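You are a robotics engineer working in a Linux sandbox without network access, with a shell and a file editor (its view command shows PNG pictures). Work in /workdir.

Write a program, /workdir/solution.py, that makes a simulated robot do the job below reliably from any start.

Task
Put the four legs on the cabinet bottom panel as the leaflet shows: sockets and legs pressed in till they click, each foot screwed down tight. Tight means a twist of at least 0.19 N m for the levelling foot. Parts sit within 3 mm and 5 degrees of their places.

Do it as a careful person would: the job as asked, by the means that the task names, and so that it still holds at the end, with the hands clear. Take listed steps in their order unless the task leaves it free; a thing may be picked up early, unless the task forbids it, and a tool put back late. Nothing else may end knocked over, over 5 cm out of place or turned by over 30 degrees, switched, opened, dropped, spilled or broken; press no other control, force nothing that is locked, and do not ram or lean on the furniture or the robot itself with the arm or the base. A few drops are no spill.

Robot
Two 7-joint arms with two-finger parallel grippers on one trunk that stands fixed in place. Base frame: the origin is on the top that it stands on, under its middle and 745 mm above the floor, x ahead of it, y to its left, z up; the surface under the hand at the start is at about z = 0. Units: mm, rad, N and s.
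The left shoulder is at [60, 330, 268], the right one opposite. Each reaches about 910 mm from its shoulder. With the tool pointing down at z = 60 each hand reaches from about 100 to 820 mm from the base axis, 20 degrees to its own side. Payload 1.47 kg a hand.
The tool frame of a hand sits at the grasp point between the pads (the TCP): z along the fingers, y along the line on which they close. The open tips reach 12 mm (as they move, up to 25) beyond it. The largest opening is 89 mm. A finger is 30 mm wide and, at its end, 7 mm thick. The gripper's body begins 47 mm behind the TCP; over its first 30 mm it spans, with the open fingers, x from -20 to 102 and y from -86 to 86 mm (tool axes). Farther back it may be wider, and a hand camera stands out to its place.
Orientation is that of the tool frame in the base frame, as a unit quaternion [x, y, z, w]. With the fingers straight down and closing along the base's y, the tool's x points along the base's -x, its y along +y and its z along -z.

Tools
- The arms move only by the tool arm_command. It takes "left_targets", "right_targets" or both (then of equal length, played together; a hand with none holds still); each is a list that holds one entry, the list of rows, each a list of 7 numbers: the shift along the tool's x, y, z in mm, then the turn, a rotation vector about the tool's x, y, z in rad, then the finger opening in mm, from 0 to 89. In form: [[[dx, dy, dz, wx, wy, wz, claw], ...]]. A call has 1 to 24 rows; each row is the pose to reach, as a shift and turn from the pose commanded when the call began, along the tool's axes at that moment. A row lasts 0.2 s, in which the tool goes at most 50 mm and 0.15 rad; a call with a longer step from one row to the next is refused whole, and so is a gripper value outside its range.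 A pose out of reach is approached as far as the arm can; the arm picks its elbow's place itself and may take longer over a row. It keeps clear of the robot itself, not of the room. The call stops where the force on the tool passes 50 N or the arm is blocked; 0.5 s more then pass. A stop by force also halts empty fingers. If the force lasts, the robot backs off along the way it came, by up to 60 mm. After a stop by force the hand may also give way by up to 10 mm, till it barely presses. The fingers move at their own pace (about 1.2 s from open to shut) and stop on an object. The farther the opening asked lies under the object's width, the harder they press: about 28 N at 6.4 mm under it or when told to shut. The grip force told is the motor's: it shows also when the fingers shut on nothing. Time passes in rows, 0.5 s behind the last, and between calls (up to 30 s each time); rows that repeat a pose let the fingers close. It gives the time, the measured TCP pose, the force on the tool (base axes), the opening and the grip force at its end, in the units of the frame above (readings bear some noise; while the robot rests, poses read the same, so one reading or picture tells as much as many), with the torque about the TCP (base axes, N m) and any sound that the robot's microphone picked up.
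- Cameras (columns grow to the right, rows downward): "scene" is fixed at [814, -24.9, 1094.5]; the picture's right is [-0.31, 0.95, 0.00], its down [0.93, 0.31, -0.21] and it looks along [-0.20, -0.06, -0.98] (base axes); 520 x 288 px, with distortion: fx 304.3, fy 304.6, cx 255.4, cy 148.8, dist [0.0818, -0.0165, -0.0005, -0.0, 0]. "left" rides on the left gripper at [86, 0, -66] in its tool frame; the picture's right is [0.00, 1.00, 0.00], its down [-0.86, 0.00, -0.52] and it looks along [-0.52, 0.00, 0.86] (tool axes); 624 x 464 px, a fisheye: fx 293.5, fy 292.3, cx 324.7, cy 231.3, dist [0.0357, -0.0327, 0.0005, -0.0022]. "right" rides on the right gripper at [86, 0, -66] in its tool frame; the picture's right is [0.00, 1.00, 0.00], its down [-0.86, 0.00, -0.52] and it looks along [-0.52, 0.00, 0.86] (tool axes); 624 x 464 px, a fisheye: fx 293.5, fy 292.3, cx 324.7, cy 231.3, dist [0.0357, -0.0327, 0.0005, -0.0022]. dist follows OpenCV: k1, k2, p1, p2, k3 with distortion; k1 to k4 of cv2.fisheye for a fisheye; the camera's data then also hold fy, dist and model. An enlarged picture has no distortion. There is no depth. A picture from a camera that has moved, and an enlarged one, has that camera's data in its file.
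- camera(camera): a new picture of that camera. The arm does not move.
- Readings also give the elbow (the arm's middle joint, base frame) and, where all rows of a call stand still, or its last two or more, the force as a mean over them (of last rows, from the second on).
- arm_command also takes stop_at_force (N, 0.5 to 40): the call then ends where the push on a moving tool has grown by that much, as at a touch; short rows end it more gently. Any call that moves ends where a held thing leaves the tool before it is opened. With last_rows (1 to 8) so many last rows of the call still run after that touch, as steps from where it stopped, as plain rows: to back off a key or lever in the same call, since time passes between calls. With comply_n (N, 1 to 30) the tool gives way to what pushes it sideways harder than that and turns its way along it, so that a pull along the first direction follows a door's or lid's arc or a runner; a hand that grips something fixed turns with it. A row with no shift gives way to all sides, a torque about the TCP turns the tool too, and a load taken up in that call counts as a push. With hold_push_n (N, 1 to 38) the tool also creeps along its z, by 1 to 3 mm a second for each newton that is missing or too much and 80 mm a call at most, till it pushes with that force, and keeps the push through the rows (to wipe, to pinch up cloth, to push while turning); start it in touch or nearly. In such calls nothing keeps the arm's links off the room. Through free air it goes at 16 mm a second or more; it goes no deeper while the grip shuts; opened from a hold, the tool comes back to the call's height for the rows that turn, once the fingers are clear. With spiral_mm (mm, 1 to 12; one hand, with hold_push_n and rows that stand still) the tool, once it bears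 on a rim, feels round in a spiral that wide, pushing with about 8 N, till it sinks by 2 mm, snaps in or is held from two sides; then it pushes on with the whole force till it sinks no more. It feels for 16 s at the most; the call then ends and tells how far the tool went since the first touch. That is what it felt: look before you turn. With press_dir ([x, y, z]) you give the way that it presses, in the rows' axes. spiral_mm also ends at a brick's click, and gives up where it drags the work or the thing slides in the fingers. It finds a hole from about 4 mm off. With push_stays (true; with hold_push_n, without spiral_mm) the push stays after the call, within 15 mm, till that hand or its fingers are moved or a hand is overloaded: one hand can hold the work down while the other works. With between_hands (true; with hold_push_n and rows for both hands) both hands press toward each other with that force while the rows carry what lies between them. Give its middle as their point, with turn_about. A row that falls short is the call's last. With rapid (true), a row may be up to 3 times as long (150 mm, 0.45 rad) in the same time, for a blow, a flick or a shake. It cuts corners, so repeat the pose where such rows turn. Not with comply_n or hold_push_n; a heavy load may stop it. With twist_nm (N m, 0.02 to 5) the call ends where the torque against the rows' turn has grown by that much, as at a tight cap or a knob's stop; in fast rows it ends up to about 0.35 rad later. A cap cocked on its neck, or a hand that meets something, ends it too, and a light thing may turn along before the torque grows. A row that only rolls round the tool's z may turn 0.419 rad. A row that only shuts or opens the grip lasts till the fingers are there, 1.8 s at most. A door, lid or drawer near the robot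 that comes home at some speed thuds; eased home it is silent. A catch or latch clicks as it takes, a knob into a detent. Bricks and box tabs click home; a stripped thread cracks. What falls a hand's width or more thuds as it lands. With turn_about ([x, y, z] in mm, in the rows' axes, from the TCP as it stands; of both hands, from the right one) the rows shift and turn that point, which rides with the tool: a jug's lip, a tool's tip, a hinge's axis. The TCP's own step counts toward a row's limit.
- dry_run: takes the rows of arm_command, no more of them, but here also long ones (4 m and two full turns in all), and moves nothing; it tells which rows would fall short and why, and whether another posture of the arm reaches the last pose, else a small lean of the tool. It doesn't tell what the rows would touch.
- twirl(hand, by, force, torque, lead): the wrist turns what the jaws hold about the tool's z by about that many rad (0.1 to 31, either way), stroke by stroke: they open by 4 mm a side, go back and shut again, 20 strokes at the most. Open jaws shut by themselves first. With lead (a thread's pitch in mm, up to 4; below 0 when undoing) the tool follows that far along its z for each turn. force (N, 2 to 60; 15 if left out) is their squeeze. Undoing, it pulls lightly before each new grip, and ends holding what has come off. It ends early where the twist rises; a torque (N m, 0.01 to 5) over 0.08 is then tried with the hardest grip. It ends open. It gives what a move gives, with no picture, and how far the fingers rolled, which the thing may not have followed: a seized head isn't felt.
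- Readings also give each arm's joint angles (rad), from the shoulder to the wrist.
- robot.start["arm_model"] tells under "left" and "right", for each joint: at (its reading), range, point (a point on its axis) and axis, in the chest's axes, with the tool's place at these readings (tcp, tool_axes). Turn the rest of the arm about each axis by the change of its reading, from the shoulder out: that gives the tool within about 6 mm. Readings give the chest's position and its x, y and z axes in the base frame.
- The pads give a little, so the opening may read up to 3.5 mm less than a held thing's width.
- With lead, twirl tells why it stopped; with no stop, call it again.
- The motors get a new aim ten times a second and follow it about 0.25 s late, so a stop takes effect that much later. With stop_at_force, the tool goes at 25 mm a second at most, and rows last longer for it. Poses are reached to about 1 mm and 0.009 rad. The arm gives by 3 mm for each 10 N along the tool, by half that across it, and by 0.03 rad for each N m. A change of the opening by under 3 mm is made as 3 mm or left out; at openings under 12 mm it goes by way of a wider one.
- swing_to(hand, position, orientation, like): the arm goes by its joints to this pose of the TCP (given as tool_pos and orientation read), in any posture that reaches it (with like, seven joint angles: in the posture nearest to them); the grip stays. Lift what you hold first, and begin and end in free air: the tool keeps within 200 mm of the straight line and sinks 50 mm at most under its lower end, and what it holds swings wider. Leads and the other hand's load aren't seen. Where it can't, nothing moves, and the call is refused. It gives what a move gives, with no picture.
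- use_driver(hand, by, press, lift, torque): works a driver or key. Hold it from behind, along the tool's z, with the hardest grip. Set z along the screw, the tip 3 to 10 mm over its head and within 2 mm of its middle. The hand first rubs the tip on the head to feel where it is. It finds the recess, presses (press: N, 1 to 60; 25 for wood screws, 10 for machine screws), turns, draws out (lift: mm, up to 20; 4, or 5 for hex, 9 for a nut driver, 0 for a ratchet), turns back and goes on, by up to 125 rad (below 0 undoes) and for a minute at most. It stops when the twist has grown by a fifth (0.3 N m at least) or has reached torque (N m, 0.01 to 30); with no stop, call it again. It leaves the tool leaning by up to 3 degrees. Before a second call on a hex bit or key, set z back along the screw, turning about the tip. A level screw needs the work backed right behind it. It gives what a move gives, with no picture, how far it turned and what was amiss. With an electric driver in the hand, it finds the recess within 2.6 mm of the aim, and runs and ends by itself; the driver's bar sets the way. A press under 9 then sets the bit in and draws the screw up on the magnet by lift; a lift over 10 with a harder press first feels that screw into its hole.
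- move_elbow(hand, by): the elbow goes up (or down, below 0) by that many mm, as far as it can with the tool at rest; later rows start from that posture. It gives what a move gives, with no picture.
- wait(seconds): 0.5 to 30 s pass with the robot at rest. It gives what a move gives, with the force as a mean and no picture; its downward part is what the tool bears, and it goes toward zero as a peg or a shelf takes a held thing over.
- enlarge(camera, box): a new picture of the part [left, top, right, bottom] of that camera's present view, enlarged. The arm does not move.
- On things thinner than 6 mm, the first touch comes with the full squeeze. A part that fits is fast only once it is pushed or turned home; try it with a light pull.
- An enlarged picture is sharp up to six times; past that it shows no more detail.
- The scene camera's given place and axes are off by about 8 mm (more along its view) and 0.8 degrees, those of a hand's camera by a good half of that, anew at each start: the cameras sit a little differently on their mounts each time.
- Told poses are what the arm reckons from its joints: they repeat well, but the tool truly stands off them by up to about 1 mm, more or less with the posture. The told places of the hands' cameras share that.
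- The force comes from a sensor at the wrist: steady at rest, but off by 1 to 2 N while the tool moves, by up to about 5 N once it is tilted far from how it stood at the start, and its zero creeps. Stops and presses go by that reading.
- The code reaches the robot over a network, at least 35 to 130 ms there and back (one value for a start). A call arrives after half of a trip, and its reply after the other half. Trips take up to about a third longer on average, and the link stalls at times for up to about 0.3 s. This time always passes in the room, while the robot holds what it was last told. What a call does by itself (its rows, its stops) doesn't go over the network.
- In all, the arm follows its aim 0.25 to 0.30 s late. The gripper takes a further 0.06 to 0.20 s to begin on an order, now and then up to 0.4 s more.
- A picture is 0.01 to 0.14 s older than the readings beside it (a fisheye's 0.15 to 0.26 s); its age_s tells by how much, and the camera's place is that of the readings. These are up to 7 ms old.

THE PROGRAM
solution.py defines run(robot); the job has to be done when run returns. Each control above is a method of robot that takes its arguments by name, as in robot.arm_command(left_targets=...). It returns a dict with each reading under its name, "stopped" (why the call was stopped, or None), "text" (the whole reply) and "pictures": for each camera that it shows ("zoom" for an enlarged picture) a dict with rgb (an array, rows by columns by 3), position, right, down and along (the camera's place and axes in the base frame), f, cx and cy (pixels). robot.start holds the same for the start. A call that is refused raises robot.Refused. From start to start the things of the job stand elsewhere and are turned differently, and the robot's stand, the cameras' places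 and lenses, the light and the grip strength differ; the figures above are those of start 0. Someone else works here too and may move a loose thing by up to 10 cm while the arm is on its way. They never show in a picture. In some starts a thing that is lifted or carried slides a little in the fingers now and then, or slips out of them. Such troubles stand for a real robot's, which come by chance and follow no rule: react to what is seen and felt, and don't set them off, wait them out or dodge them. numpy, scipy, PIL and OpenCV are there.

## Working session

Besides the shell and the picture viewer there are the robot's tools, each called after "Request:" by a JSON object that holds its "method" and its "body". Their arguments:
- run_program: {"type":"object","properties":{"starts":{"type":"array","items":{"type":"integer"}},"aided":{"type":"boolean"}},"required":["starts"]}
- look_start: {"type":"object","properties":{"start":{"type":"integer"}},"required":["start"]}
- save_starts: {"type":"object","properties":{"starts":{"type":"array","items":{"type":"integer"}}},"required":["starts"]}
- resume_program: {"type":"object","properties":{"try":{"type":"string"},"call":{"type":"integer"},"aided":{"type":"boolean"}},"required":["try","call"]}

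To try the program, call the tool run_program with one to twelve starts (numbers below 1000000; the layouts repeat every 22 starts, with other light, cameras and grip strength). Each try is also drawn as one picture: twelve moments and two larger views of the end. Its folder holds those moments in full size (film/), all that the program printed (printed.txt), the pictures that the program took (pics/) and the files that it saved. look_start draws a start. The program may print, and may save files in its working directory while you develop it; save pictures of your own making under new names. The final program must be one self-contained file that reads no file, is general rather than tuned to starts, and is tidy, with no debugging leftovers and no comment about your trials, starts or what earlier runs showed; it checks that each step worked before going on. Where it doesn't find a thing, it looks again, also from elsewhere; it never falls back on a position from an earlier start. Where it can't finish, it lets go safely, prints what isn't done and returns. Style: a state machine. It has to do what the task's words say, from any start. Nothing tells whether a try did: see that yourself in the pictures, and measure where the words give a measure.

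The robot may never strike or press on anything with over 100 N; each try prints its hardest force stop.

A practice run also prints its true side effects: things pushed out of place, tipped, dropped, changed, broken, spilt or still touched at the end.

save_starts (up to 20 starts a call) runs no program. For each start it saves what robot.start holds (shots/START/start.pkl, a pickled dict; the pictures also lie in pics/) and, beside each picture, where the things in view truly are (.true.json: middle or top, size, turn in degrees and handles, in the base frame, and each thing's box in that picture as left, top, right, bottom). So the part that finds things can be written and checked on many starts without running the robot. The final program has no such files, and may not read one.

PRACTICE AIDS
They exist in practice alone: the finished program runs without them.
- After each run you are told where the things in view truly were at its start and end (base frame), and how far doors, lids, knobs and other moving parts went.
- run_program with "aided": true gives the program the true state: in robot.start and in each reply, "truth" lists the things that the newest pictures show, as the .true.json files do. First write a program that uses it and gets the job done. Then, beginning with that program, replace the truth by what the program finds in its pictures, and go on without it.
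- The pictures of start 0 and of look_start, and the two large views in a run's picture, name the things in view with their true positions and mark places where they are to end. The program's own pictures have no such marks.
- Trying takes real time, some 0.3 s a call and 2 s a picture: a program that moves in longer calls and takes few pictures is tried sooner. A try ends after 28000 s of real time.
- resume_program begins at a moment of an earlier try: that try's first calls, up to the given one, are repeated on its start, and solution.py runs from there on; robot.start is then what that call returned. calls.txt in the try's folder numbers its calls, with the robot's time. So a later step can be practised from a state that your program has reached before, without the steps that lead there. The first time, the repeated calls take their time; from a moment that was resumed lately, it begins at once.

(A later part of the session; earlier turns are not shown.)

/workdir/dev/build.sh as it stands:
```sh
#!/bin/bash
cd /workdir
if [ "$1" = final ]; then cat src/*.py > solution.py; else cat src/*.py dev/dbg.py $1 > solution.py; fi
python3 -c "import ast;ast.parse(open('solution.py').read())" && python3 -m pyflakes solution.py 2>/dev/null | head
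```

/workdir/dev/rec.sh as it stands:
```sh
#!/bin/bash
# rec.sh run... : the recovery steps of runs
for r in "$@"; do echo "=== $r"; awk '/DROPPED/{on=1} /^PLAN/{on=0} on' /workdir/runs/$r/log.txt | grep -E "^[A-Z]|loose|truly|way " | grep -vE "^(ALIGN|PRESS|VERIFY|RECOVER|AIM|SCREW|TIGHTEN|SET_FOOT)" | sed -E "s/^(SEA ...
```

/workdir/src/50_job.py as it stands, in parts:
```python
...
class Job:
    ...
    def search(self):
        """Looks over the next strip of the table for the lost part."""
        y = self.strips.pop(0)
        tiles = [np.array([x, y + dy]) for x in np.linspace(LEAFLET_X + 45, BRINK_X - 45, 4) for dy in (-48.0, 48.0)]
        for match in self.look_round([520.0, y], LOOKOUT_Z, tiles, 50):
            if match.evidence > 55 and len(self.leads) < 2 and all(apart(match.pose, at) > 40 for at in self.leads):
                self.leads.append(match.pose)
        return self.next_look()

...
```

Request:
{"method": "run_program", "body": {"starts": [26,27,28,29,30,31], "aided": true}}

```text
start 26: the program ran to its end; ended at 742 s after 429 calls; force stops 0; side effects: none; picture: runs/057_start26/film.png
truly, at the start (base frame, mm): leg socket middle [580.0, -471.0, 31.0], turned 90.0 degrees; cabinet leg middle [390.0, -471.0, 59.0], turned 90.0 degrees; levelling foot middle [485.0, -471.0, 27.0], turned 90.0 degrees; leg socket middle [580.0, -379.0, 31.0], turned 90.0 degrees; cabinet leg middle [390.0, -379.0, 59.0], turned 90.0 degrees; levelling foot middle [485.0, -379.0, 27.0], turned 90.0 degrees; leg socket middle [573.0, 243.0, 31.0], turned 91.0 degrees; cabinet leg middle [383.0, 240.0, 59.0], turned 91.0 degrees; levelling foot middle [478.0, 241.0, 27.0], turned 91.0 degrees; leg socket middle [572.0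, 335.0, 31.0], turned 91.0 degrees; cabinet leg middle [382.0, 332.0, 59.0], turned 91.0 degrees; levelling foot middle [477.0, 333.0, 27.0], turned 91.0 degrees; leg holder middle [485.0, -425.0, 11.0], turned 90.0 degrees; leg holder middle [477.0, 287.0, 11.0], turned 91.0 degrees; cabinet bottom panel middle [485.0, -75.0, 9.0], turned 90.0 degrees; cabinet base leaflet middle [192.0, -38.0, 133.0], turned 87.0 degrees
truly, at the end (base frame, mm): leg socket middle [404.0, -245.0, 27.0], turned 90.0 degrees; cabinet leg middle [390.0, -471.0, 59.0], turned 90.0 degrees; levelling foot middle [485.0, -471.0, 27.0], turned 90.0 degrees; leg socket middle [564.0, -245.0, 27.0], turned 90.0 degrees; cabinet leg middle [390.0, -379.0, 59.0], turned 90.0 degrees; levelling foot middle [485.0, -379.0, 27.0], turned 90.0 degrees; leg socket middle [564.0, 95.0, 27.0], turned 90.0 degrees; cabinet leg middle [383.0, 240.0, 59.0], turned 91.0 degrees; levelling foot middle [478.0, 242.0, 27.0], turned 91.0 degrees; leg socket middle [404.0, 95.0, 27.0], turned -90.0 degrees; cabinet leg middle [382.0, 332.0, 59.0], turned 91.0 degrees; levelling foot middle [477.0, 333.0, 27.0], turned 91.0 degrees; leg holder middle [478.0, 287.0, 11.0], turned 91.0 degrees; leg holder middle [485.0, -425.0, 11.0], turned 90.0 degrees
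heard thud grip the far left socket # 63
dropped the far left socket # 63
At the far left socket: dropped on purpose
heard thud grip the near left socket # 149
dropped the near left socket # 149
At the near left socket: dropped on purpose
heard thud grip the far right socket # 268
dropped the far right socket # 268
At the far right socket: dropped on purpose
heard thud grip the near right socket # 351
dropped the near right socket # 351
At the near right socket: dropped on purpose
calls 429 looks 95

start 27: the program ran to its end; ended at 656 s after 419 calls; force stops 0; side effects: none; picture: runs/057_start27/film.png
truly, at the start (base frame, mm): leg socket middle [580.0, -471.0, 31.0], turned 90.0 degrees; cabinet leg middle [390.0, -471.0, 59.0], turned 90.0 degrees; levelling foot middle [485.0, -471.0, 27.0], turned 90.0 degrees; leg socket middle [580.0, -379.0, 31.0], turned 90.0 degrees; cabinet leg middle [390.0, -379.0, 59.0], turned 90.0 degrees; levelling foot middle [485.0, -379.0, 27.0], turned 90.0 degrees; leg socket middle [556.0, 238.0, 31.0], turned 87.0 degrees; cabinet leg middle [366.0, 248.0, 59.0], turned 87.0 degrees; levelling foot middle [461.0, 243.0, 27.0], turned 87.0 degrees; leg socket middle [560.0, 330.0, 31.0], turned 87.0 degrees; cabinet leg middle [371.0, 340.0, 59.0], turned 87.0 degrees; levelling foot middle [465.0, 335.0, 27.0], turned 87.0 degrees; leg holder middle [485.0, -425.0, 11.0], turned 90.0 degrees; leg holder middle [463.0, 289.0, 11.0], turned 87.0 degrees; cabinet bottom panel middle [485.0, -75.0, 9.0], turned 90.0 degrees; cabinet base leaflet middle [189.0, -37.0, 133.0], turned 91.0 degrees
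truly, at the end (base frame, mm): leg socket middle [404.0, -245.0, 27.0], turned 90.0 degrees; cabinet leg middle [390.0, -471.0, 59.0], turned 90.0 degrees; levelling foot middle [485.0, -471.0, 27.0], turned 90.0 degrees; leg socket middle [564.0, -246.0, 27.0], turned 90.0 degrees; cabinet leg middle [390.0, -379.0, 59.0], turned 90.0 degrees; levelling foot middle [485.0, -379.0, 27.0], turned 91.0 degrees; leg socket middle [564.0, 94.0, 27.0], turned 90.0 degrees; cabinet leg middle [366.0, 248.0, 59.0], turned 87.0 degrees; levelling foot middle [461.0, 243.0, 27.0], turned 86.0 degrees; leg socket middle [404.0, 95.0, 27.0], turned -90.0 degrees; cabinet leg middle [371.0, 340.0, 59.0], turned 87.0 degrees; levelling foot middle [465.0, 335.0, 27.0], turned 87.0 degrees; leg holder middle [485.0, -425.0, 11.0], turned 90.0 degrees; leg holder middle [463.0, 289.0, 11.0], turned 87.0 degrees
heard thud grip the far left socket # 64
dropped the far left socket # 64
At the far left socket: dropped on purpose
dropped the near left socket # 154
At the near left socket: dropped on purpose
heard thud grip the far right socket # 304
dropped the far right socket # 304
At the far right socket: dropped on purpose
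held moved the far right socket # 320 [2.03 1.1  1.41] [-0.02  2.42  0.  ] 0.65
dropped the near right socket # 342
At the near right socket: dropped on purpose
calls 419 looks 86

start 28: the program ran to its end; ended at 435 s after 202 calls; force stops 0; side effects: none; picture: runs/057_start28/film.png
truly, at the start (base frame, mm): leg socket middle [589.0, -478.0, 31.0], turned 96.0 degrees; cabinet leg middle [400.0, -496.0, 59.0], turned 96.0 degrees; levelling foot middle [494.0, -487.0, 27.0], turned 96.0 degrees; leg socket middle [580.0, -386.0, 31.0], turned 96.0 degrees; cabinet leg middle [391.0, -405.0, 59.0], turned 96.0 degrees; levelling foot middle [485.0, -396.0, 27.0], turned 96.0 degrees; leg socket middle [577.0, 233.0, 31.0], turned 87.0 degrees; cabinet leg middle [387.0, 244.0, 59.0], turned 87.0 degrees; levelling foot middle [482.0, 238.0, 27.0], turned 87.0 degrees; leg socket middle [582.0, 325.0, 31.0], turned 87.0 degrees; cabinet leg middle [392.0, 336.0, 59.0], turned 87.0 degrees; levelling foot middle [487.0, 330.0, 27.0], turned 87.0 degrees; leg holder middle [485.0, 284.0, 11.0], turned 87.0 degrees; cabinet bottom panel middle [485.0, -75.0, 9.0], turned 90.0 degrees; leg holder middle [490.0, -441.0, 11.0], turned 96.0 degrees; cabinet base leaflet middle [193.0, -24.0, 133.0], turned 81.0 degrees
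truly, at the end (base frame, mm): leg socket middle [589.0, -478.0, 31.0], turned 96.0 degrees; cabinet leg middle [400.0, -496.0, 59.0], turned 96.0 degrees; levelling foot middle [494.0, -487.0, 27.0], turned 96.0 degrees; leg socket middle [580.0, -386.0, 31.0], turned 96.0 degrees; cabinet leg middle [391.0, -405.0, 59.0], turned 96.0 degrees; levelling foot middle [485.0, -396.0, 27.0], turned 96.0 degrees; leg socket middle [564.0, 95.0, 27.0], turned 90.0 degrees; cabinet leg middle [387.0, 244.0, 59.0], turned 87.0 degrees; levelling foot middle [482.0, 238.0, 27.0], turned 87.0 degrees; leg socket middle [411.0, 179.0, 28.0], turned -27.0 degrees; cabinet leg middle [392.0, 335.0, 59.0], turned 87.0 degrees; levelling foot middle [487.0, 330.0, 27.0], turned 87.0 degrees; leg holder middle [485.0, 284.0, 11.0], turned 87.0 degrees; leg holder middle [490.0, -441.0, 11.0], turned 96.0 degrees
heard thud grip the far left socket # 65
dropped the far left socket # 65
At the far left socket: dropped on purpose
heard thud grip the near left socket # 154
dropped the near left socket # 154
At the near left socket: dropped on purpose
Not done: the near left socket, the far right socket, the near right socket, the far left leg, the near left leg, the far right leg, the near right leg, the far left foot, the near left foot, the far right foot, the near right foot
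calls 202 looks 55

start 29: the program ran to its end; ended at 652 s after 330 calls; force stops 0; side effects: lg socket on the floor; picture: runs/057_start29/film.png
truly, at the start (base frame, mm): leg socket middle [587.0, -473.0, 31.0], turned 91.0 degrees; cabinet leg middle [397.0, -476.0, 59.0], turned 91.0 degrees; levelling foot middle [492.0, -475.0, 27.0], turned 91.0 degrees; leg socket middle [585.0, -381.0, 31.0], turned 91.0 degrees; cabinet leg middle [395.0, -384.0, 59.0], turned 91.0 degrees; levelling foot middle [490.0, -383.0, 27.0], turned 91.0 degrees; leg socket middle [569.0, 237.0, 31.0], turned 89.0 degrees; cabinet leg middle [379.0, 242.0, 59.0], turned 89.0 degrees; levelling foot middle [474.0, 240.0, 27.0], turned 89.0 degrees; leg socket middle [571.0, 329.0, 31.0], turned 89.0 degrees; cabinet leg middle [381.0, 334.0, 59.0], turned 89.0 degrees; levelling foot middle [476.0, 331.0, 27.0], turned 89.0 degrees; leg holder middle [475.0, 286.0, 11.0], turned 89.0 degrees; cabinet bottom panel middle [485.0, -75.0, 9.0], turned 90.0 degrees; cabinet base leaflet middle [182.0, -46.0, 133.0], turned 92.0 degrees; leg holder middle [491.0, -429.0, 11.0], turned 91.0 degrees
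truly, at the end (base frame, mm): cabinet leg middle [397.0, -476.0, 59.0], turned 91.0 degrees; levelling foot middle [492.0, -475.0, 27.0], turned 91.0 degrees; leg socket middle [565.0, -245.0, 27.0], turned 90.0 degrees; cabinet leg middle [395.0, -384.0, 59.0], turned 91.0 degrees; levelling foot middle [490.0, -382.0, 27.0], turned 93.0 degrees; leg socket middle [565.0, 95.0, 27.0], turned 90.0 degrees; cabinet leg middle [379.0, 242.0, 59.0], turned 89.0 degrees; levelling foot middle [474.0, 240.0, 27.0], turned 89.0 degrees; leg socket middle [405.0, 95.0, 27.0], turned -90.0 degrees; cabinet leg middle [381.0, 334.0, 59.0], turned 89.0 degrees; levelling foot middle [476.0, 331.0, 27.0], turned 89.0 degrees; leg holder middle [475.0, 286.0, 11.0], turned 89.0 degrees; leg holder middle [491.0, -429.0, 11.0], turned 91.0 degrees
dropped the far left socket # 65
At the far left socket: dropped on purpose
heard thud grip the near left socket # 99
dropped the near left socket # 99
At the near left socket: dropped on purpose
dropped the far right socket # 189
At the far right socket: dropped on purpose
dropped the near right socket # 269
At the near right socket: dropped on purpose
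heard thud, thud recover the near right socket # 270
Not done: the near right socket, the far left leg, the near left leg, the far right leg, the near right leg, the far left foot, the near left foot, the far right foot, the near right foot
calls 330 looks 87

start 30: the program ran to its end; ended at 681 s after 402 calls; force stops 0; side effects: none; picture: runs/057_start30/film.png
truly, at the start (base frame, mm): leg socket middle [582.0, -595.0, 31.0], turned 84.0 degrees; cabinet leg middle [393.0, -575.0, 59.0], turned 84.0 degrees; levelling foot middle [487.0, -585.0, 27.0], turned 84.0 degrees; leg socket middle [591.0, -504.0, 31.0], turned 84.0 degrees; cabinet leg middle [403.0, -484.0, 59.0], turned 84.0 degrees; levelling foot middle [497.0, -494.0, 27.0], turned 84.0 degrees; leg socket middle [578.0, 134.0, 31.0], turned 86.0 degrees; cabinet leg middle [388.0, 148.0, 59.0], turned 86.0 degrees; levelling foot middle [483.0, 141.0, 27.0], turned 86.0 degrees; leg socket middle [584.0, 226.0, 31.0], turned 86.0 degrees; cabinet leg middle [395.0, 239.0, 59.0], turned 86.0 degrees; levelling foot middle [489.0, 233.0, 27.0], turned 86.0 degrees; cabinet base leaflet middle [196.0, -52.0, 133.0], turned 89.0 degrees; leg holder middle [486.0, 187.0, 11.0], turned 86.0 degrees; cabinet bottom panel middle [485.0, -175.0, 9.0], turned 90.0 degrees; leg holder middle [492.0, -540.0, 11.0], turned 84.0 degrees
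truly, at the end (base frame, mm): leg socket middle [405.0, -345.0, 27.0], turned 90.0 degrees; cabinet leg middle [393.0, -575.0, 59.0], turned 84.0 degrees; levelling foot middle [487.0, -585.0, 27.0], turned 84.0 degrees; leg socket middle [565.0, -346.0, 27.0], turned 90.0 degrees; cabinet leg middle [403.0, -484.0, 59.0], turned 84.0 degrees; levelling foot middle [497.0, -494.0, 27.0], turned 84.0 degrees; leg socket middle [565.0, -6.0, 27.0], turned 90.0 degrees; cabinet leg middle [388.0, 148.0, 59.0], turned 86.0 degrees; levelling foot middle [483.0, 141.0, 27.0], turned 86.0 degrees; leg socket middle [405.0, -5.0, 27.0], turned -90.0 degrees; cabinet leg middle [395.0, 239.0, 59.0], turned 86.0 degrees; levelling foot middle [489.0, 233.0, 27.0], turned 86.0 degrees; leg holder middle [486.0, 187.0, 11.0], turned 86.0 degrees; leg holder middle [492.0, -540.0, 11.0], turned 84.0 degrees; cabinet base leaflet middle [196.0, -52.0, 133.0], turned 89.0 degrees
heard thud grip the far left socket # 62
dropped the far left socket # 62
At the far left socket: dropped on purpose
dropped the near left socket # 145
At the near left socket: dropped on purpose
heard thud grip the far right socket # 238
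dropped the far right socket # 238
At the far right socket: dropped on purpose
heard thud grip the near right socket # 325
dropped the near right socket # 325
At the near right socket: dropped on purpose
calls 402 looks 92

start 31: the program ran to its end; ended at 945 s after 566 calls; force stops 0; side effects: none; picture: runs/057_start31/film.png
truly, at the start (base frame, mm): leg socket middle [580.0, -471.0, 31.0], turned 90.0 degrees; cabinet leg middle [390.0, -471.0, 59.0], turned 90.0 degrees; levelling foot middle [485.0, -471.0, 27.0], turned 90.0 degrees; leg socket middle [580.0, -379.0, 31.0], turned 90.0 degrees; cabinet leg middle [390.0, -379.0, 59.0], turned 90.0 degrees; levelling foot middle [485.0, -379.0, 27.0], turned 90.0 degrees; leg socket middle [585.0, 235.0, 31.0], turned 89.0 degrees; cabinet leg middle [395.0, 238.0, 59.0], turned 89.0 degrees; levelling foot middle [490.0, 237.0, 27.0], turned 89.0 degrees; leg socket middle [586.0, 327.0, 31.0], turned 89.0 degrees; cabinet leg middle [396.0, 330.0, 59.0], turned 89.0 degrees; levelling foot middle [491.0, 329.0, 27.0], turned 89.0 degrees; leg holder middle [490.0, 283.0, 11.0], turned 89.0 degrees; cabinet base leaflet middle [183.0, -50.0, 133.0], turned 87.0 degrees; cabinet bottom panel middle [485.0, -75.0, 9.0], turned 90.0 degrees; leg holder middle [485.0, -425.0, 11.0], turned 90.0 degrees
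truly, at the end (base frame, mm): leg socket middle [404.0, -245.0, 27.0], turned 90.0 degrees; cabinet leg middle [390.0, -471.0, 59.0], turned 90.0 degrees; levelling foot middle [485.0, -471.0, 27.0], turned 90.0 degrees; leg socket middle [564.0, -245.0, 27.0], turned 90.0 degrees; cabinet leg middle [390.0, -379.0, 59.0], turned 90.0 degrees; levelling foot middle [485.0, -380.0, 27.0], turned 90.0 degrees; leg socket middle [564.0, 95.0, 27.0], turned 90.0 degrees; cabinet leg middle [395.0, 238.0, 59.0], turned 89.0 degrees; levelling foot middle [490.0, 237.0, 27.0], turned 89.0 degrees; leg socket middle [404.0, 95.0, 27.0], turned 90.0 degrees; cabinet leg middle [396.0, 330.0, 59.0], turned 89.0 degrees; levelling foot middle [491.0, 329.0, 27.0], turned 89.0 degrees; leg holder middle [485.0, -425.0, 11.0], turned 90.0 degrees; leg holder middle [490.0, 283.0, 11.0], turned 89.0 degrees
heard thud grip the far left socket # 63
dropped the far left socket # 63
At the far left socket: dropped on purpose
heard thud grip the near left socket # 156
dropped the near left socket # 156
At the near left socket: dropped on purpose
heard thud set_down the near left socket # 249
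  in set_down # 249
At the near left socket: stopped in row 6 (left hand): the held thing left the tool; the commanded pose is now the measured one
heard thud grip the far right socket # 371
dropped the far right socket # 371
At the far right socket: dropped on purpose
dropped the near right socket # 458
At the near right socket: dropped on purpose
calls 566 looks 113
```

```bash
cd /workdir; dev/rec.sh 057_start28 | tail -14; dev/rec.sh 057_start31 | sed -n 9,24p; dev/rec.sh 057_start27 | sed -n 8,22p
```

```text
INSPECT | loose [553.26 124.03 36.6 ] tilt 27 yaw -11 share 0.60 ev 126 | truly [[555.0, 124.0, 37.0], 81.0, 26)]
PICK_UP | way [0] of 189 [543.62 125.72 60.04] yaw -11 lean 17
SET_DOWN | way [0] of 183 [484.4 -75.82 62.98] yaw -0 lean -10
INSPECT | loose [482.35 -76.15 37.93] tilt 0 yaw 2 share 0.72 ev 180 | truly [[484.0, -77.0, 38.0], 91.0, 0)]
GRIP
DROPPED the near left socket 6 8
SEARCH | loose [410.51 178.07 28.42] tilt 127 yaw 36 share 0.44 ev 39 | truly [[411.0, 179.0, 28.0], -27.0, 119)]
SEARCH | loose [341.96 -84.21 56.39] tilt 54 yaw -45 share 0.27 ev -9 | truly [[411.0, 179.0, 28.0], -27.0, 119)]
SEARCH | loose [409.61 179.39 27.87] tilt 112 yaw 21 share 0.42 ev 36 | loose [364.51 188.86 36.06] tilt 86 yaw 54 share 0.25 ev -18 | truly [[411.0, 179.0, 28.0], -27.0, 119)]
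SEARCH | loose [ 372.06 -321.88 61.92] tilt 89 yaw -1 share 0.41 ev 29 | loose [ 343.8 -176.45 63.74] tilt 110 yaw -53 share 0.34 ev 12 | truly [[411.0, 179.0, 28.0], -27.0, 119)]
SEARCH | loose [ 690.6 -468.5 31.12] tilt 99 yaw 100 share 0.40 ev 21 | loose [ 418.67 -347.35 68.32] tilt 72 yaw 6 share 0.36 ev 20 | truly [[411.0, 179.0, 28.0], -27.0, 119)]
GIVE_UP
PARK the near left socket

INSPECT | loose [493.85 -61.16 34.82] tilt 0 yaw 137 share 0.77 ev 202 | truly [[494.0, -61.0, 38.0], 47.0, 0)]
GRIP
DROPPED the near left socket 0 8
FIND
SEARCH | loose [567.27 342.57 47.43] tilt 108 yaw 171 share 0.58 ev 86 | loose [518.08 172.9 30.96] tilt 92 yaw -175 share 0.30 ev -1 | truly [[567.0, 342.0, 49.0], -99.0, 108)]
INSPECT | loose [567.15 342.81 46.07] tilt 107 yaw 171 share 0.63 ev 100 | truly [[567.0, 342.0, 49.0], -99.0, 108)]
PICK_UP | way [0] of 5 [569.92 336.22 62.21] yaw -104 lean -15
SET_DOWN | way [0] of 120 [486.3 -84.32 65.95] yaw -90 lean -7
INSPECT | loose [490.97 -76.07 43.62] tilt 108 yaw -1 share 0.76 ev 140 | truly [[490.0, -76.0, 45.0], -91.0, 108)]
PICK_UP | way [0] of 67 [490.86 -81.31 45.27] yaw -91 lean 58
SET_DOWN | way [0] of 97 [487.13 -80.33 42.49] yaw -90 lean -7
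INSPECT | loose [487.84 -50.23 42.33] tilt 107 yaw -181 share 0.70 ev 123 | truly [[488.0, -51.0, 45.0], -91.0, 108)]
PICK_UP | way [0] of 60 [487.84 -51.27 46.67] yaw -91 lean 57
SET_DOWN
SETBACK stopped in row 6 (left hand): the held thing left the tool; the commanded pose is now the measured one
FIND
INSPECT | loose [483.49 -74.46 36.63] tilt 1 yaw -0 share 0.78 ev 204 | truly [[484.0, -75.0, 38.0], 90.0, 0)]
GRIP
DROPPED the near left socket 4 8
FIND
SEARCH | loose [478.91 128.49 36.34] tilt 173 yaw -135 share 0.73 ev 121 | truly [[481.0, 128.0, 38.0], 136.0, 180)]
INSPECT | loose [479.6 128.08 36.94] tilt 176 yaw -135 share 0.69 ev 110 | truly [[481.0, 128.0, 38.0], 136.0, 180)]
PICK_UP | way [0] of 166 [476.56 121.28 49. ] yaw 60 lean 49
SET_DOWN | way [6] of 120 [474.51 -84.69 57. ] yaw -135 lean -27
INSPECT | loose [475.98 -76.12 41.75] tilt 101 yaw 40 share 0.84 ev 188 | truly [[477.0, -77.0, 43.0], -46.0, 101)]
PICK_UP | way [3] of 45 [475.84 -76.41 51.37] yaw 43 lean -31
SET_DOWN | way [5] of 111 [477.17 -81.71 46.99] yaw 45 lean 27
INSPECT | loose [462.91 -94.36 37.22] tilt 26 yaw 45 share 0.73 ev 180 | truly [[463.0, -95.0, 37.0], -46.0, 26)]
PICK_UP | way [0] of 185 [ 456.01 -101.22 60.69] yaw 31 lean 17
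SET_DOWN | way [0] of 183 [486.42 -75.24 63.94] yaw -0 lean -10
INSPECT | loose [483.28 -74.31 36.49] tilt 1 yaw 14 share 0.79 ev 208 | truly [[484.0, -75.0, 38.0], -76.0, 0)]
```

```bash
cd /workdir; sed -i 's/if match.evidence > 55 and/if match.evidence > 30 and/' src/50_job.py; dev/build.sh
```

```text
(no output)
```

Request:
{"method": "run_program", "body": {"starts": [60,62,100,101,102,103,104,105,106,107], "aided": true}}

```text
start 60: the program ran to its end; ended at 754 s after 534 calls; force stops 0; side effects: none; picture: runs/058_start60/film.png
truly, at the start (base frame, mm): leg socket middle [591.0, -474.0, 31.0], turned 90.0 degrees; cabinet leg middle [401.0, -476.0, 59.0], turned 90.0 degrees; levelling foot middle [496.0, -475.0, 27.0], turned 90.0 degrees; leg socket middle [590.0, -382.0, 31.0], turned 90.0 degrees; cabinet leg middle [400.0, -384.0, 59.0], turned 90.0 degrees; levelling foot middle [495.0, -383.0, 27.0], turned 90.0 degrees; leg socket middle [571.0, 238.0, 31.0], turned 89.0 degrees; cabinet leg middle [381.0, 240.0, 59.0], turned 89.0 degrees; levelling foot middle [476.0, 239.0, 27.0], turned 89.0 degrees; leg socket middle [572.0, 330.0, 31.0], turned 89.0 degrees; cabinet leg middle [382.0, 332.0, 59.0], turned 89.0 degrees; levelling foot middle [477.0, 331.0, 27.0], turned 89.0 degrees; cabinet bottom panel middle [485.0, -75.0, 9.0], turned 90.0 degrees; cabinet base leaflet middle [187.0, -38.0, 133.0], turned 94.0 degrees; leg holder middle [495.0, -429.0, 11.0], turned 90.0 degrees; leg holder middle [477.0, 285.0, 11.0], turned 89.0 degrees
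truly, at the end (base frame, mm): leg socket middle [403.0, -245.0, 27.0], turned 90.0 degrees; cabinet leg middle [403.0, -246.0, 79.0], turned 91.0 degrees; levelling foot middle [403.0, -246.0, 129.0], turned 100.0 degrees; leg socket middle [563.0, -246.0, 27.0], turned 90.0 degrees; cabinet leg middle [563.0, -246.0, 79.0], turned 90.0 degrees; levelling foot middle [563.0, -246.0, 129.0], turned 100.0 degrees; leg socket middle [564.0, 94.0, 27.0], turned 90.0 degrees; cabinet leg middle [564.0, 94.0, 79.0], turned 90.0 degrees; levelling foot middle [564.0, 94.0, 129.0], turned 100.0 degrees; leg socket middle [404.0, 94.0, 27.0], turned 90.0 degrees; cabinet leg middle [404.0, 94.0, 79.0], turned 90.0 degrees; levelling foot middle [404.0, 94.0, 129.0], turned 98.0 degrees; leg holder middle [495.0, -429.0, 11.0], turned 90.0 degrees; leg holder middle [477.0, 285.0, 11.0], turned 89.0 degrees
truly, parts that move: vice handle turns from 0 (shut) to 4900 (open) degrees: 0 at the start, 0 to 0 on the way, 0 at the end
held moved the near left socket # 91 [-0.29  0.69  0.56] [-5.01  0.    0.  ] 0.77
calls 534 looks 92

start 62: the program ran to its end; ended at 782 s after 570 calls; force stops 0; side effects: none; picture: runs/058_start62/film.png
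truly, at the start (base frame, mm): leg socket middle [580.0, -371.0, 31.0], turned 90.0 degrees; cabinet leg middle [390.0, -371.0, 59.0], turned 90.0 degrees; levelling foot middle [485.0, -371.0, 27.0], turned 90.0 degrees; leg socket middle [580.0, -279.0, 31.0], turned 90.0 degrees; cabinet leg middle [390.0, -279.0, 59.0], turned 90.0 degrees; levelling foot middle [485.0, -279.0, 27.0], turned 90.0 degrees; leg socket middle [568.0, 338.0, 31.0], turned 92.0 degrees; cabinet leg middle [378.0, 332.0, 59.0], turned 92.0 degrees; levelling foot middle [473.0, 335.0, 27.0], turned 92.0 degrees; leg socket middle [565.0, 430.0, 31.0], turned 92.0 degrees; cabinet leg middle [375.0, 424.0, 59.0], turned 92.0 degrees; levelling foot middle [470.0, 427.0, 27.0], turned 92.0 degrees; cabinet bottom panel middle [485.0, 25.0, 9.0], turned 90.0 degrees; leg holder middle [485.0, -325.0, 11.0], turned 90.0 degrees; leg holder middle [471.0, 381.0, 11.0], turned 92.0 degrees; cabinet base leaflet middle [183.0, -32.0, 133.0], turned 89.0 degrees
truly, at the end (base frame, mm): leg socket middle [405.0, -145.0, 27.0], turned 90.0 degrees; cabinet leg middle [405.0, -145.0, 79.0], turned 86.0 degrees; levelling foot middle [405.0, -145.0, 129.0], turned 96.0 degrees; leg socket middle [565.0, -145.0, 27.0], turned 90.0 degrees; cabinet leg middle [565.0, -145.0, 79.0], turned 90.0 degrees; levelling foot middle [565.0, -145.0, 129.0], turned 101.0 degrees; leg socket middle [565.0, 195.0, 27.0], turned 90.0 degrees; cabinet leg middle [565.0, 195.0, 79.0], turned 90.0 degrees; levelling foot middle [565.0, 195.0, 129.0], turned 103.0 degrees; leg socket middle [405.0, 195.0, 27.0], turned 90.0 degrees; cabinet leg middle [405.0, 195.0, 79.0], turned 90.0 degrees; levelling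 foot middle [405.0, 195.0, 129.0], turned 101.0 degrees; leg holder middle [471.0, 381.0, 11.0], turned 92.0 degrees; leg holder middle [485.0, -325.0, 11.0], turned 90.0 degrees
heard pop screw the near right foot # 548
calls 570 looks 103

start 100: the program ran to its end; ended at 807 s after 587 calls; force stops 0; side effects: none; picture: runs/058_start100/film.png
truly, at the start (base frame, mm): leg socket middle [580.0, -471.0, 31.0], turned 90.0 degrees; cabinet leg middle [390.0, -471.0, 59.0], turned 90.0 degrees; levelling foot middle [485.0, -471.0, 27.0], turned 90.0 degrees; leg socket middle [580.0, -379.0, 31.0], turned 90.0 degrees; cabinet leg middle [390.0, -379.0, 59.0], turned 90.0 degrees; levelling foot middle [485.0, -379.0, 27.0], turned 90.0 degrees; leg socket middle [578.0, 233.0, 31.0], turned 86.0 degrees; cabinet leg middle [389.0, 246.0, 59.0], turned 86.0 degrees; levelling foot middle [483.0, 240.0, 27.0], turned 86.0 degrees; leg socket middle [585.0, 325.0, 31.0], turned 86.0 degrees; cabinet leg middle [395.0, 338.0, 59.0], turned 86.0 degrees; levelling foot middle [490.0, 332.0, 27.0], turned 86.0 degrees; cabinet base leaflet middle [233.0, -185.0, 133.0], turned 91.0 degrees; cabinet bottom panel middle [485.0, -75.0, 9.0], turned 90.0 degrees; leg holder middle [485.0, -425.0, 11.0], turned 90.0 degrees; leg holder middle [487.0, 286.0, 11.0], turned 86.0 degrees
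truly, at the end (base frame, mm): leg socket middle [405.0, -245.0, 27.0], turned 90.0 degrees; cabinet leg middle [405.0, -246.0, 79.0], turned 89.0 degrees; levelling foot middle [405.0, -246.0, 129.0], turned 100.0 degrees; leg socket middle [565.0, -245.0, 27.0], turned 90.0 degrees; cabinet leg middle [565.0, -245.0, 79.0], turned 90.0 degrees; levelling foot middle [565.0, -245.0, 129.0], turned 101.0 degrees; leg socket middle [565.0, 94.0, 27.0], turned 90.0 degrees; cabinet leg middle [565.0, 95.0, 79.0], turned 90.0 degrees; levelling foot middle [565.0, 95.0, 129.0], turned 100.0 degrees; leg socket middle [405.0, 94.0, 27.0], turned 90.0 degrees; cabinet leg middle [405.0, 95.0, 79.0], turned 90.0 degrees; levelling foot middle [405.0, 95.0, 129.0], turned 100.0 degrees; leg holder middle [485.0, -425.0, 11.0], turned 90.0 degrees; leg holder middle [487.0, 286.0, 11.0], turned 86.0 degrees; cabinet base leaflet middle [233.0, -185.0, 133.0], turned 91.0 degrees
heard pop tighten the near right foot # 566
calls 587 looks 106

start 101: the program ran to its end; ended at 767 s after 535 calls; force stops 0; side effects: none; picture: runs/058_start101/film.png
truly, at the start (base frame, mm): leg socket middle [569.0, -398.0, 31.0], turned 84.0 degrees; cabinet leg middle [380.0, -378.0, 59.0], turned 84.0 degrees; levelling foot middle [475.0, -388.0, 27.0], turned 84.0 degrees; leg socket middle [579.0, -306.0, 31.0], turned 84.0 degrees; cabinet leg middle [390.0, -287.0, 59.0], turned 84.0 degrees; levelling foot middle [484.0, -297.0, 27.0], turned 84.0 degrees; leg socket middle [579.0, 332.0, 31.0], turned 86.0 degrees; cabinet leg middle [390.0, 345.0, 59.0], turned 86.0 degrees; levelling foot middle [484.0, 338.0, 27.0], turned 86.0 degrees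; leg socket middle [585.0, 423.0, 31.0], turned 86.0 degrees; cabinet leg middle [396.0, 436.0, 59.0], turned 86.0 degrees; levelling foot middle [491.0, 430.0, 27.0], turned 86.0 degrees; cabinet bottom panel middle [485.0, 25.0, 9.0], turned 90.0 degrees; cabinet base leaflet middle [196.0, -67.0, 133.0], turned 92.0 degrees; leg holder middle [487.0, 384.0, 11.0], turned 86.0 degrees; leg holder middle [480.0, -342.0, 11.0], turned 84.0 degrees
truly, at the end (base frame, mm): leg socket middle [405.0, -145.0, 27.0], turned 90.0 degrees; cabinet leg middle [405.0, -145.0, 79.0], turned 90.0 degrees; levelling foot middle [405.0, -145.0, 129.0], turned 101.0 degrees; leg socket middle [565.0, -145.0, 27.0], turned 90.0 degrees; cabinet leg middle [565.0, -145.0, 79.0], turned 90.0 degrees; levelling foot middle [565.0, -145.0, 129.0], turned 99.0 degrees; leg socket middle [565.0, 194.0, 27.0], turned 90.0 degrees; cabinet leg middle [565.0, 195.0, 79.0], turned 90.0 degrees; levelling foot middle [565.0, 195.0, 129.0], turned 99.0 degrees; leg socket middle [405.0, 195.0, 27.0], turned 90.0 degrees; cabinet leg middle [405.0, 195.0, 79.0], turned 90.0 degrees; levelling foot middle [405.0, 195.0, 129.0], turned 99.0 degrees; leg holder middle [480.0, -342.0, 11.0], turned 84.0 degrees; leg holder middle [487.0, 384.0, 11.0], turned 86.0 degrees; cabinet base leaflet middle [196.0, -67.0, 133.0], turned 92.0 degrees
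held moved the far left socket # 65 [ 0.2   0.03 -0.34] [6.09 0.   0.  ] 0.89
held moved the near left socket # 90 [0.36 0.11 0.57] [9.89 0.   0.  ] 0.87
calls 535 looks 92

start 102: the program ran to its end; ended at 772 s after 537 calls; force stops 0; side effects: none; picture: runs/058_start102/film.png
truly, at the start (base frame, mm): leg socket middle [580.0, -521.0, 31.0], turned 90.0 degrees; cabinet leg middle [390.0, -521.0, 59.0], turned 90.0 degrees; levelling foot middle [485.0, -521.0, 27.0], turned 90.0 degrees; leg socket middle [580.0, -429.0, 31.0], turned 90.0 degrees; cabinet leg middle [390.0, -429.0, 59.0], turned 90.0 degrees; levelling foot middle [485.0, -429.0, 27.0], turned 90.0 degrees; leg socket middle [574.0, 187.0, 31.0], turned 89.0 degrees; cabinet leg middle [384.0, 191.0, 59.0], turned 89.0 degrees; levelling foot middle [479.0, 189.0, 27.0], turned 89.0 degrees; leg socket middle [576.0, 279.0, 31.0], turned 89.0 degrees; cabinet leg middle [386.0, 283.0, 59.0], turned 89.0 degrees; levelling foot middle [481.0, 281.0, 27.0], turned 89.0 degrees; cabinet base leaflet middle [179.0, -33.0, 133.0], turned 87.0 degrees; cabinet bottom panel middle [485.0, -125.0, 9.0], turned 90.0 degrees; leg holder middle [480.0, 235.0, 11.0], turned 89.0 degrees; leg holder middle [485.0, -475.0, 11.0], turned 90.0 degrees
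truly, at the end (base frame, mm): leg socket middle [405.0, -296.0, 27.0], turned 90.0 degrees; cabinet leg middle [405.0, -295.0, 79.0], turned 90.0 degrees; levelling foot middle [405.0, -295.0, 129.0], turned 98.0 degrees; leg socket middle [565.0, -296.0, 27.0], turned 90.0 degrees; cabinet leg middle [565.0, -295.0, 79.0], turned 90.0 degrees; levelling foot middle [565.0, -295.0, 129.0], turned 96.0 degrees; leg socket middle [565.0, 44.0, 27.0], turned 90.0 degrees; cabinet leg middle [565.0, 45.0, 79.0], turned 90.0 degrees; levelling foot middle [565.0, 45.0, 129.0], turned 102.0 degrees; leg socket middle [405.0, 44.0, 27.0], turned 90.0 degrees; cabinet leg middle [405.0, 45.0, 79.0], turned 90.0 degrees; levelling foot middle [405.0, 45.0, 129.0], turned 101.0 degrees; leg holder middle [485.0, -475.0, 11.0], turned 90.0 degrees; leg holder middle [480.0, 235.0, 11.0], turned 89.0 degrees; cabinet base leaflet middle [190.0, -10.0, 133.0], turned 88.0 degrees
truly, parts that move: vice handle turns from 0 (shut) to 4900 (open) degrees: 0 at the start, 0 to 0 on the way, 0 at the end
calls 537 looks 91

start 103: the program ran to its end; ended at 775 s after 549 calls; force stops 0; side effects: none; picture: runs/058_start103/film.png
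truly, at the start (base frame, mm): leg socket middle [586.0, -486.0, 31.0], turned 89.0 degrees; cabinet leg middle [396.0, -484.0, 59.0], turned 89.0 degrees; levelling foot middle [491.0, -485.0, 27.0], turned 89.0 degrees; leg socket middle [586.0, -394.0, 31.0], turned 89.0 degrees; cabinet leg middle [396.0, -392.0, 59.0], turned 89.0 degrees; levelling foot middle [491.0, -393.0, 27.0], turned 89.0 degrees; leg socket middle [580.0, 229.0, 31.0], turned 90.0 degrees; cabinet leg middle [390.0, 229.0, 59.0], turned 90.0 degrees; levelling foot middle [485.0, 229.0, 27.0], turned 90.0 degrees; leg socket middle [580.0, 321.0, 31.0], turned 90.0 degrees; cabinet leg middle [390.0, 321.0, 59.0], turned 90.0 degrees; levelling foot middle [485.0, 321.0, 27.0], turned 90.0 degrees; cabinet base leaflet middle [191.0, -63.0, 133.0], turned 89.0 degrees; cabinet bottom panel middle [485.0, -75.0, 9.0], turned 90.0 degrees; leg holder middle [485.0, 275.0, 11.0], turned 90.0 degrees; leg holder middle [491.0, -439.0, 11.0], turned 89.0 degrees
truly, at the end (base frame, mm): leg socket middle [405.0, -245.0, 27.0], turned 90.0 degrees; cabinet leg middle [405.0, -245.0, 79.0], turned 90.0 degrees; levelling foot middle [405.0, -245.0, 129.0], turned 101.0 degrees; leg socket middle [565.0, -245.0, 27.0], turned 90.0 degrees; cabinet leg middle [565.0, -245.0, 79.0], turned 90.0 degrees; levelling foot middle [565.0, -245.0, 129.0], turned 100.0 degrees; leg socket middle [565.0, 95.0, 27.0], turned 90.0 degrees; cabinet leg middle [565.0, 95.0, 79.0], turned 90.0 degrees; levelling foot middle [565.0, 95.0, 129.0], turned 108.0 degrees; leg socket middle [405.0, 95.0, 27.0], turned 90.0 degrees; cabinet leg middle [405.0, 95.0, 79.0], turned 90.0 degrees; levelling foot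 middle [405.0, 95.0, 129.0], turned 107.0 degrees; leg holder middle [485.0, 275.0, 11.0], turned 90.0 degrees; leg holder middle [491.0, -439.0, 11.0], turned 89.0 degrees
truly, parts that move: vice handle turns from 0 (shut) to 4900 (open) degrees: 0 at the start, 0 to 0 on the way, 0 at the end
held moved the near left socket # 87 [ 0.24 -0.55  0.25] [4.67 0.   0.  ] 0.89
calls 549 looks 101

start 104: the program ran to its end; ended at 796 s after 549 calls; force stops 0; side effects: none; picture: runs/058_start104/film.png
truly, at the start (base frame, mm): leg socket middle [591.0, -474.0, 31.0], turned 90.0 degrees; cabinet leg middle [401.0, -476.0, 59.0], turned 90.0 degrees; levelling foot middle [496.0, -475.0, 27.0], turned 90.0 degrees; leg socket middle [590.0, -382.0, 31.0], turned 90.0 degrees; cabinet leg middle [400.0, -384.0, 59.0], turned 90.0 degrees; levelling foot middle [495.0, -383.0, 27.0], turned 90.0 degrees; leg socket middle [571.0, 238.0, 31.0], turned 89.0 degrees; cabinet leg middle [381.0, 240.0, 59.0], turned 89.0 degrees; levelling foot middle [476.0, 239.0, 27.0], turned 89.0 degrees; leg socket middle [572.0, 330.0, 31.0], turned 89.0 degrees; cabinet leg middle [382.0, 332.0, 59.0], turned 89.0 degrees; levelling foot middle [477.0, 331.0, 27.0], turned 89.0 degrees; cabinet bottom panel middle [485.0, -75.0, 9.0], turned 90.0 degrees; cabinet base leaflet middle [187.0, -38.0, 133.0], turned 94.0 degrees; leg holder middle [495.0, -429.0, 11.0], turned 90.0 degrees; leg holder middle [477.0, 285.0, 11.0], turned 89.0 degrees
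truly, at the end (base frame, mm): leg socket middle [405.0, -245.0, 27.0], turned 90.0 degrees; cabinet leg middle [405.0, -245.0, 79.0], turned 97.0 degrees; levelling foot middle [405.0, -245.0, 129.0], turned 99.0 degrees; leg socket middle [565.0, -245.0, 27.0], turned 90.0 degrees; cabinet leg middle [565.0, -245.0, 79.0], turned 90.0 degrees; levelling foot middle [565.0, -245.0, 129.0], turned 102.0 degrees; leg socket middle [565.0, 94.0, 27.0], turned 90.0 degrees; cabinet leg middle [565.0, 95.0, 79.0], turned 90.0 degrees; levelling foot middle [565.0, 95.0, 129.0], turned 100.0 degrees; leg socket middle [405.0, 95.0, 27.0], turned 90.0 degrees; cabinet leg middle [405.0, 95.0, 79.0], turned 90.0 degrees; levelling foot middle [405.0, 95.0, 129.0], turned 99.0 degrees; leg holder middle [495.0, -429.0, 11.0], turned 90.0 degrees; leg holder middle [477.0, 285.0, 11.0], turned 89.0 degrees
truly, parts that move: vice handle turns from 0 (shut) to 4900 (open) degrees: 0 at the start, 0 to 0 on the way, 0 at the end
held moved the far left socket # 64 [-0.22 -0.82  0.41] [6.72 0.   0.  ] 0.86
calls 549 looks 91

start 105: the program ran to its end; ended at 754 s after 522 calls; force stops 0; side effects: none; picture: runs/058_start105/film.png
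truly, at the start (base frame, mm): leg socket middle [580.0, -471.0, 31.0], turned 90.0 degrees; cabinet leg middle [390.0, -471.0, 59.0], turned 90.0 degrees; levelling foot middle [485.0, -471.0, 27.0], turned 90.0 degrees; leg socket middle [580.0, -379.0, 31.0], turned 90.0 degrees; cabinet leg middle [390.0, -379.0, 59.0], turned 90.0 degrees; levelling foot middle [485.0, -379.0, 27.0], turned 90.0 degrees; leg socket middle [548.0, 241.0, 31.0], turned 89.0 degrees; cabinet leg middle [358.0, 246.0, 59.0], turned 89.0 degrees; levelling foot middle [453.0, 243.0, 27.0], turned 89.0 degrees; leg socket middle [550.0, 333.0, 31.0], turned 89.0 degrees; cabinet leg middle [361.0, 338.0, 59.0], turned 89.0 degrees; levelling foot middle [456.0, 335.0, 27.0], turned 89.0 degrees; cabinet base leaflet middle [226.0, -202.0, 133.0], turned 92.0 degrees; leg holder middle [454.0, 289.0, 11.0], turned 89.0 degrees; cabinet bottom panel middle [485.0, -75.0, 9.0], turned 90.0 degrees; leg holder middle [485.0, -425.0, 11.0], turned 90.0 degrees
truly, at the end (base frame, mm): leg socket middle [405.0, -245.0, 27.0], turned 90.0 degrees; cabinet leg middle [405.0, -245.0, 79.0], turned 90.0 degrees; levelling foot middle [405.0, -245.0, 129.0], turned 99.0 degrees; leg socket middle [565.0, -245.0, 27.0], turned 90.0 degrees; cabinet leg middle [565.0, -245.0, 79.0], turned 90.0 degrees; levelling foot middle [565.0, -245.0, 129.0], turned 100.0 degrees; leg socket middle [565.0, 95.0, 27.0], turned 90.0 degrees; cabinet leg middle [565.0, 95.0, 79.0], turned 90.0 degrees; levelling foot middle [565.0, 95.0, 129.0], turned 110.0 degrees; leg socket middle [405.0, 95.0, 27.0], turned 90.0 degrees; cabinet leg middle [405.0, 95.0, 79.0], turned 90.0 degrees; levelling foot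 middle [405.0, 95.0, 129.0], turned 103.0 degrees; leg holder middle [485.0, -425.0, 11.0], turned 90.0 degrees; leg holder middle [454.0, 289.0, 11.0], turned 89.0 degrees; cabinet base leaflet middle [226.0, -202.0, 133.0], turned 92.0 degrees
calls 522 looks 89

start 106: the program ran to its end; ended at 812 s after 550 calls; force stops 0; side effects: none; picture: runs/058_start106/film.png
truly, at the start (base frame, mm): leg socket middle [580.0, -371.0, 31.0], turned 90.0 degrees; cabinet leg middle [390.0, -371.0, 59.0], turned 90.0 degrees; levelling foot middle [485.0, -371.0, 27.0], turned 90.0 degrees; leg socket middle [580.0, -279.0, 31.0], turned 90.0 degrees; cabinet leg middle [390.0, -279.0, 59.0], turned 90.0 degrees; levelling foot middle [485.0, -279.0, 27.0], turned 90.0 degrees; leg socket middle [567.0, 338.0, 31.0], turned 92.0 degrees; cabinet leg middle [378.0, 332.0, 59.0], turned 92.0 degrees; levelling foot middle [473.0, 335.0, 27.0], turned 92.0 degrees; leg socket middle [565.0, 430.0, 31.0], turned 92.0 degrees; cabinet leg middle [375.0, 424.0, 59.0], turned 92.0 degrees; levelling foot middle [470.0, 427.0, 27.0], turned 92.0 degrees; cabinet base leaflet middle [183.0, -32.0, 133.0], turned 89.0 degrees; cabinet bottom panel middle [485.0, 25.0, 9.0], turned 90.0 degrees; leg holder middle [485.0, -325.0, 11.0], turned 90.0 degrees; leg holder middle [471.0, 381.0, 11.0], turned 92.0 degrees
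truly, at the end (base frame, mm): leg socket middle [405.0, -145.0, 27.0], turned 90.0 degrees; cabinet leg middle [405.0, -145.0, 79.0], turned 90.0 degrees; levelling foot middle [405.0, -145.0, 129.0], turned 97.0 degrees; leg socket middle [565.0, -145.0, 27.0], turned 90.0 degrees; cabinet leg middle [565.0, -145.0, 79.0], turned 90.0 degrees; levelling foot middle [565.0, -145.0, 129.0], turned 101.0 degrees; leg socket middle [564.0, 195.0, 27.0], turned 90.0 degrees; cabinet leg middle [565.0, 195.0, 79.0], turned 63.0 degrees; levelling foot middle [565.0, 195.0, 129.0], turned 73.0 degrees; leg socket middle [404.0, 195.0, 27.0], turned 90.0 degrees; cabinet leg middle [404.0, 194.0, 79.0], turned 89.0 degrees; levelling foot middle [404.0, 194.0, 129.0], turned 97.0 degrees; leg holder middle [471.0, 381.0, 11.0], turned 92.0 degrees; leg holder middle [485.0, -325.0, 11.0], turned 90.0 degrees
heard pop tighten the near left foot # 388
calls 550 looks 92

start 107: the program ran to its end; ended at 789 s after 577 calls; force stops 0; side effects: none; picture: runs/058_start107/film.png
truly, at the start (base frame, mm): leg socket middle [578.0, -537.0, 31.0], turned 88.0 degrees; cabinet leg middle [388.0, -530.0, 59.0], turned 88.0 degrees; levelling foot middle [483.0, -533.0, 27.0], turned 88.0 degrees; leg socket middle [582.0, -445.0, 31.0], turned 88.0 degrees; cabinet leg middle [392.0, -438.0, 59.0], turned 88.0 degrees; levelling foot middle [487.0, -441.0, 27.0], turned 88.0 degrees; leg socket middle [560.0, 189.0, 31.0], turned 91.0 degrees; cabinet leg middle [370.0, 185.0, 59.0], turned 91.0 degrees; levelling foot middle [465.0, 187.0, 27.0], turned 91.0 degrees; leg socket middle [558.0, 281.0, 31.0], turned 91.0 degrees; cabinet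 leg middle [368.0, 277.0, 59.0], turned 91.0 degrees; levelling foot middle [463.0, 279.0, 27.0], turned 91.0 degrees; cabinet base leaflet middle [191.0, -52.0, 133.0], turned 87.0 degrees; leg holder middle [485.0, -487.0, 11.0], turned 88.0 degrees; cabinet bottom panel middle [485.0, -125.0, 9.0], turned 90.0 degrees; leg holder middle [464.0, 233.0, 11.0], turned 91.0 degrees
truly, at the end (base frame, mm): leg socket middle [405.0, -295.0, 27.0], turned 90.0 degrees; cabinet leg middle [405.0, -295.0, 79.0], turned 90.0 degrees; levelling foot middle [405.0, -295.0, 129.0], turned 102.0 degrees; leg socket middle [565.0, -295.0, 27.0], turned 90.0 degrees; cabinet leg middle [565.0, -295.0, 79.0], turned 20.0 degrees; levelling foot middle [565.0, -295.0, 129.0], turned 32.0 degrees; leg socket middle [565.0, 44.0, 27.0], turned 90.0 degrees; cabinet leg middle [565.0, 45.0, 79.0], turned 90.0 degrees; levelling foot middle [565.0, 45.0, 129.0], turned 99.0 degrees; leg socket middle [405.0, 45.0, 27.0], turned 90.0 degrees; cabinet leg middle [405.0, 45.0, 79.0], turned 90.0 degrees; levelling foot middle [405.0, 45.0, 129.0], turned 99.0 degrees; leg holder middle [464.0, 233.0, 11.0], turned 91.0 degrees; leg holder middle [485.0, -487.0, 11.0], turned 88.0 degrees
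truly, parts that move: vice handle turns from 0 (shut) to 4900 (open) degrees: 0 at the start, 0 to 0 on the way, 0 at the end
calls 577 looks 92
```

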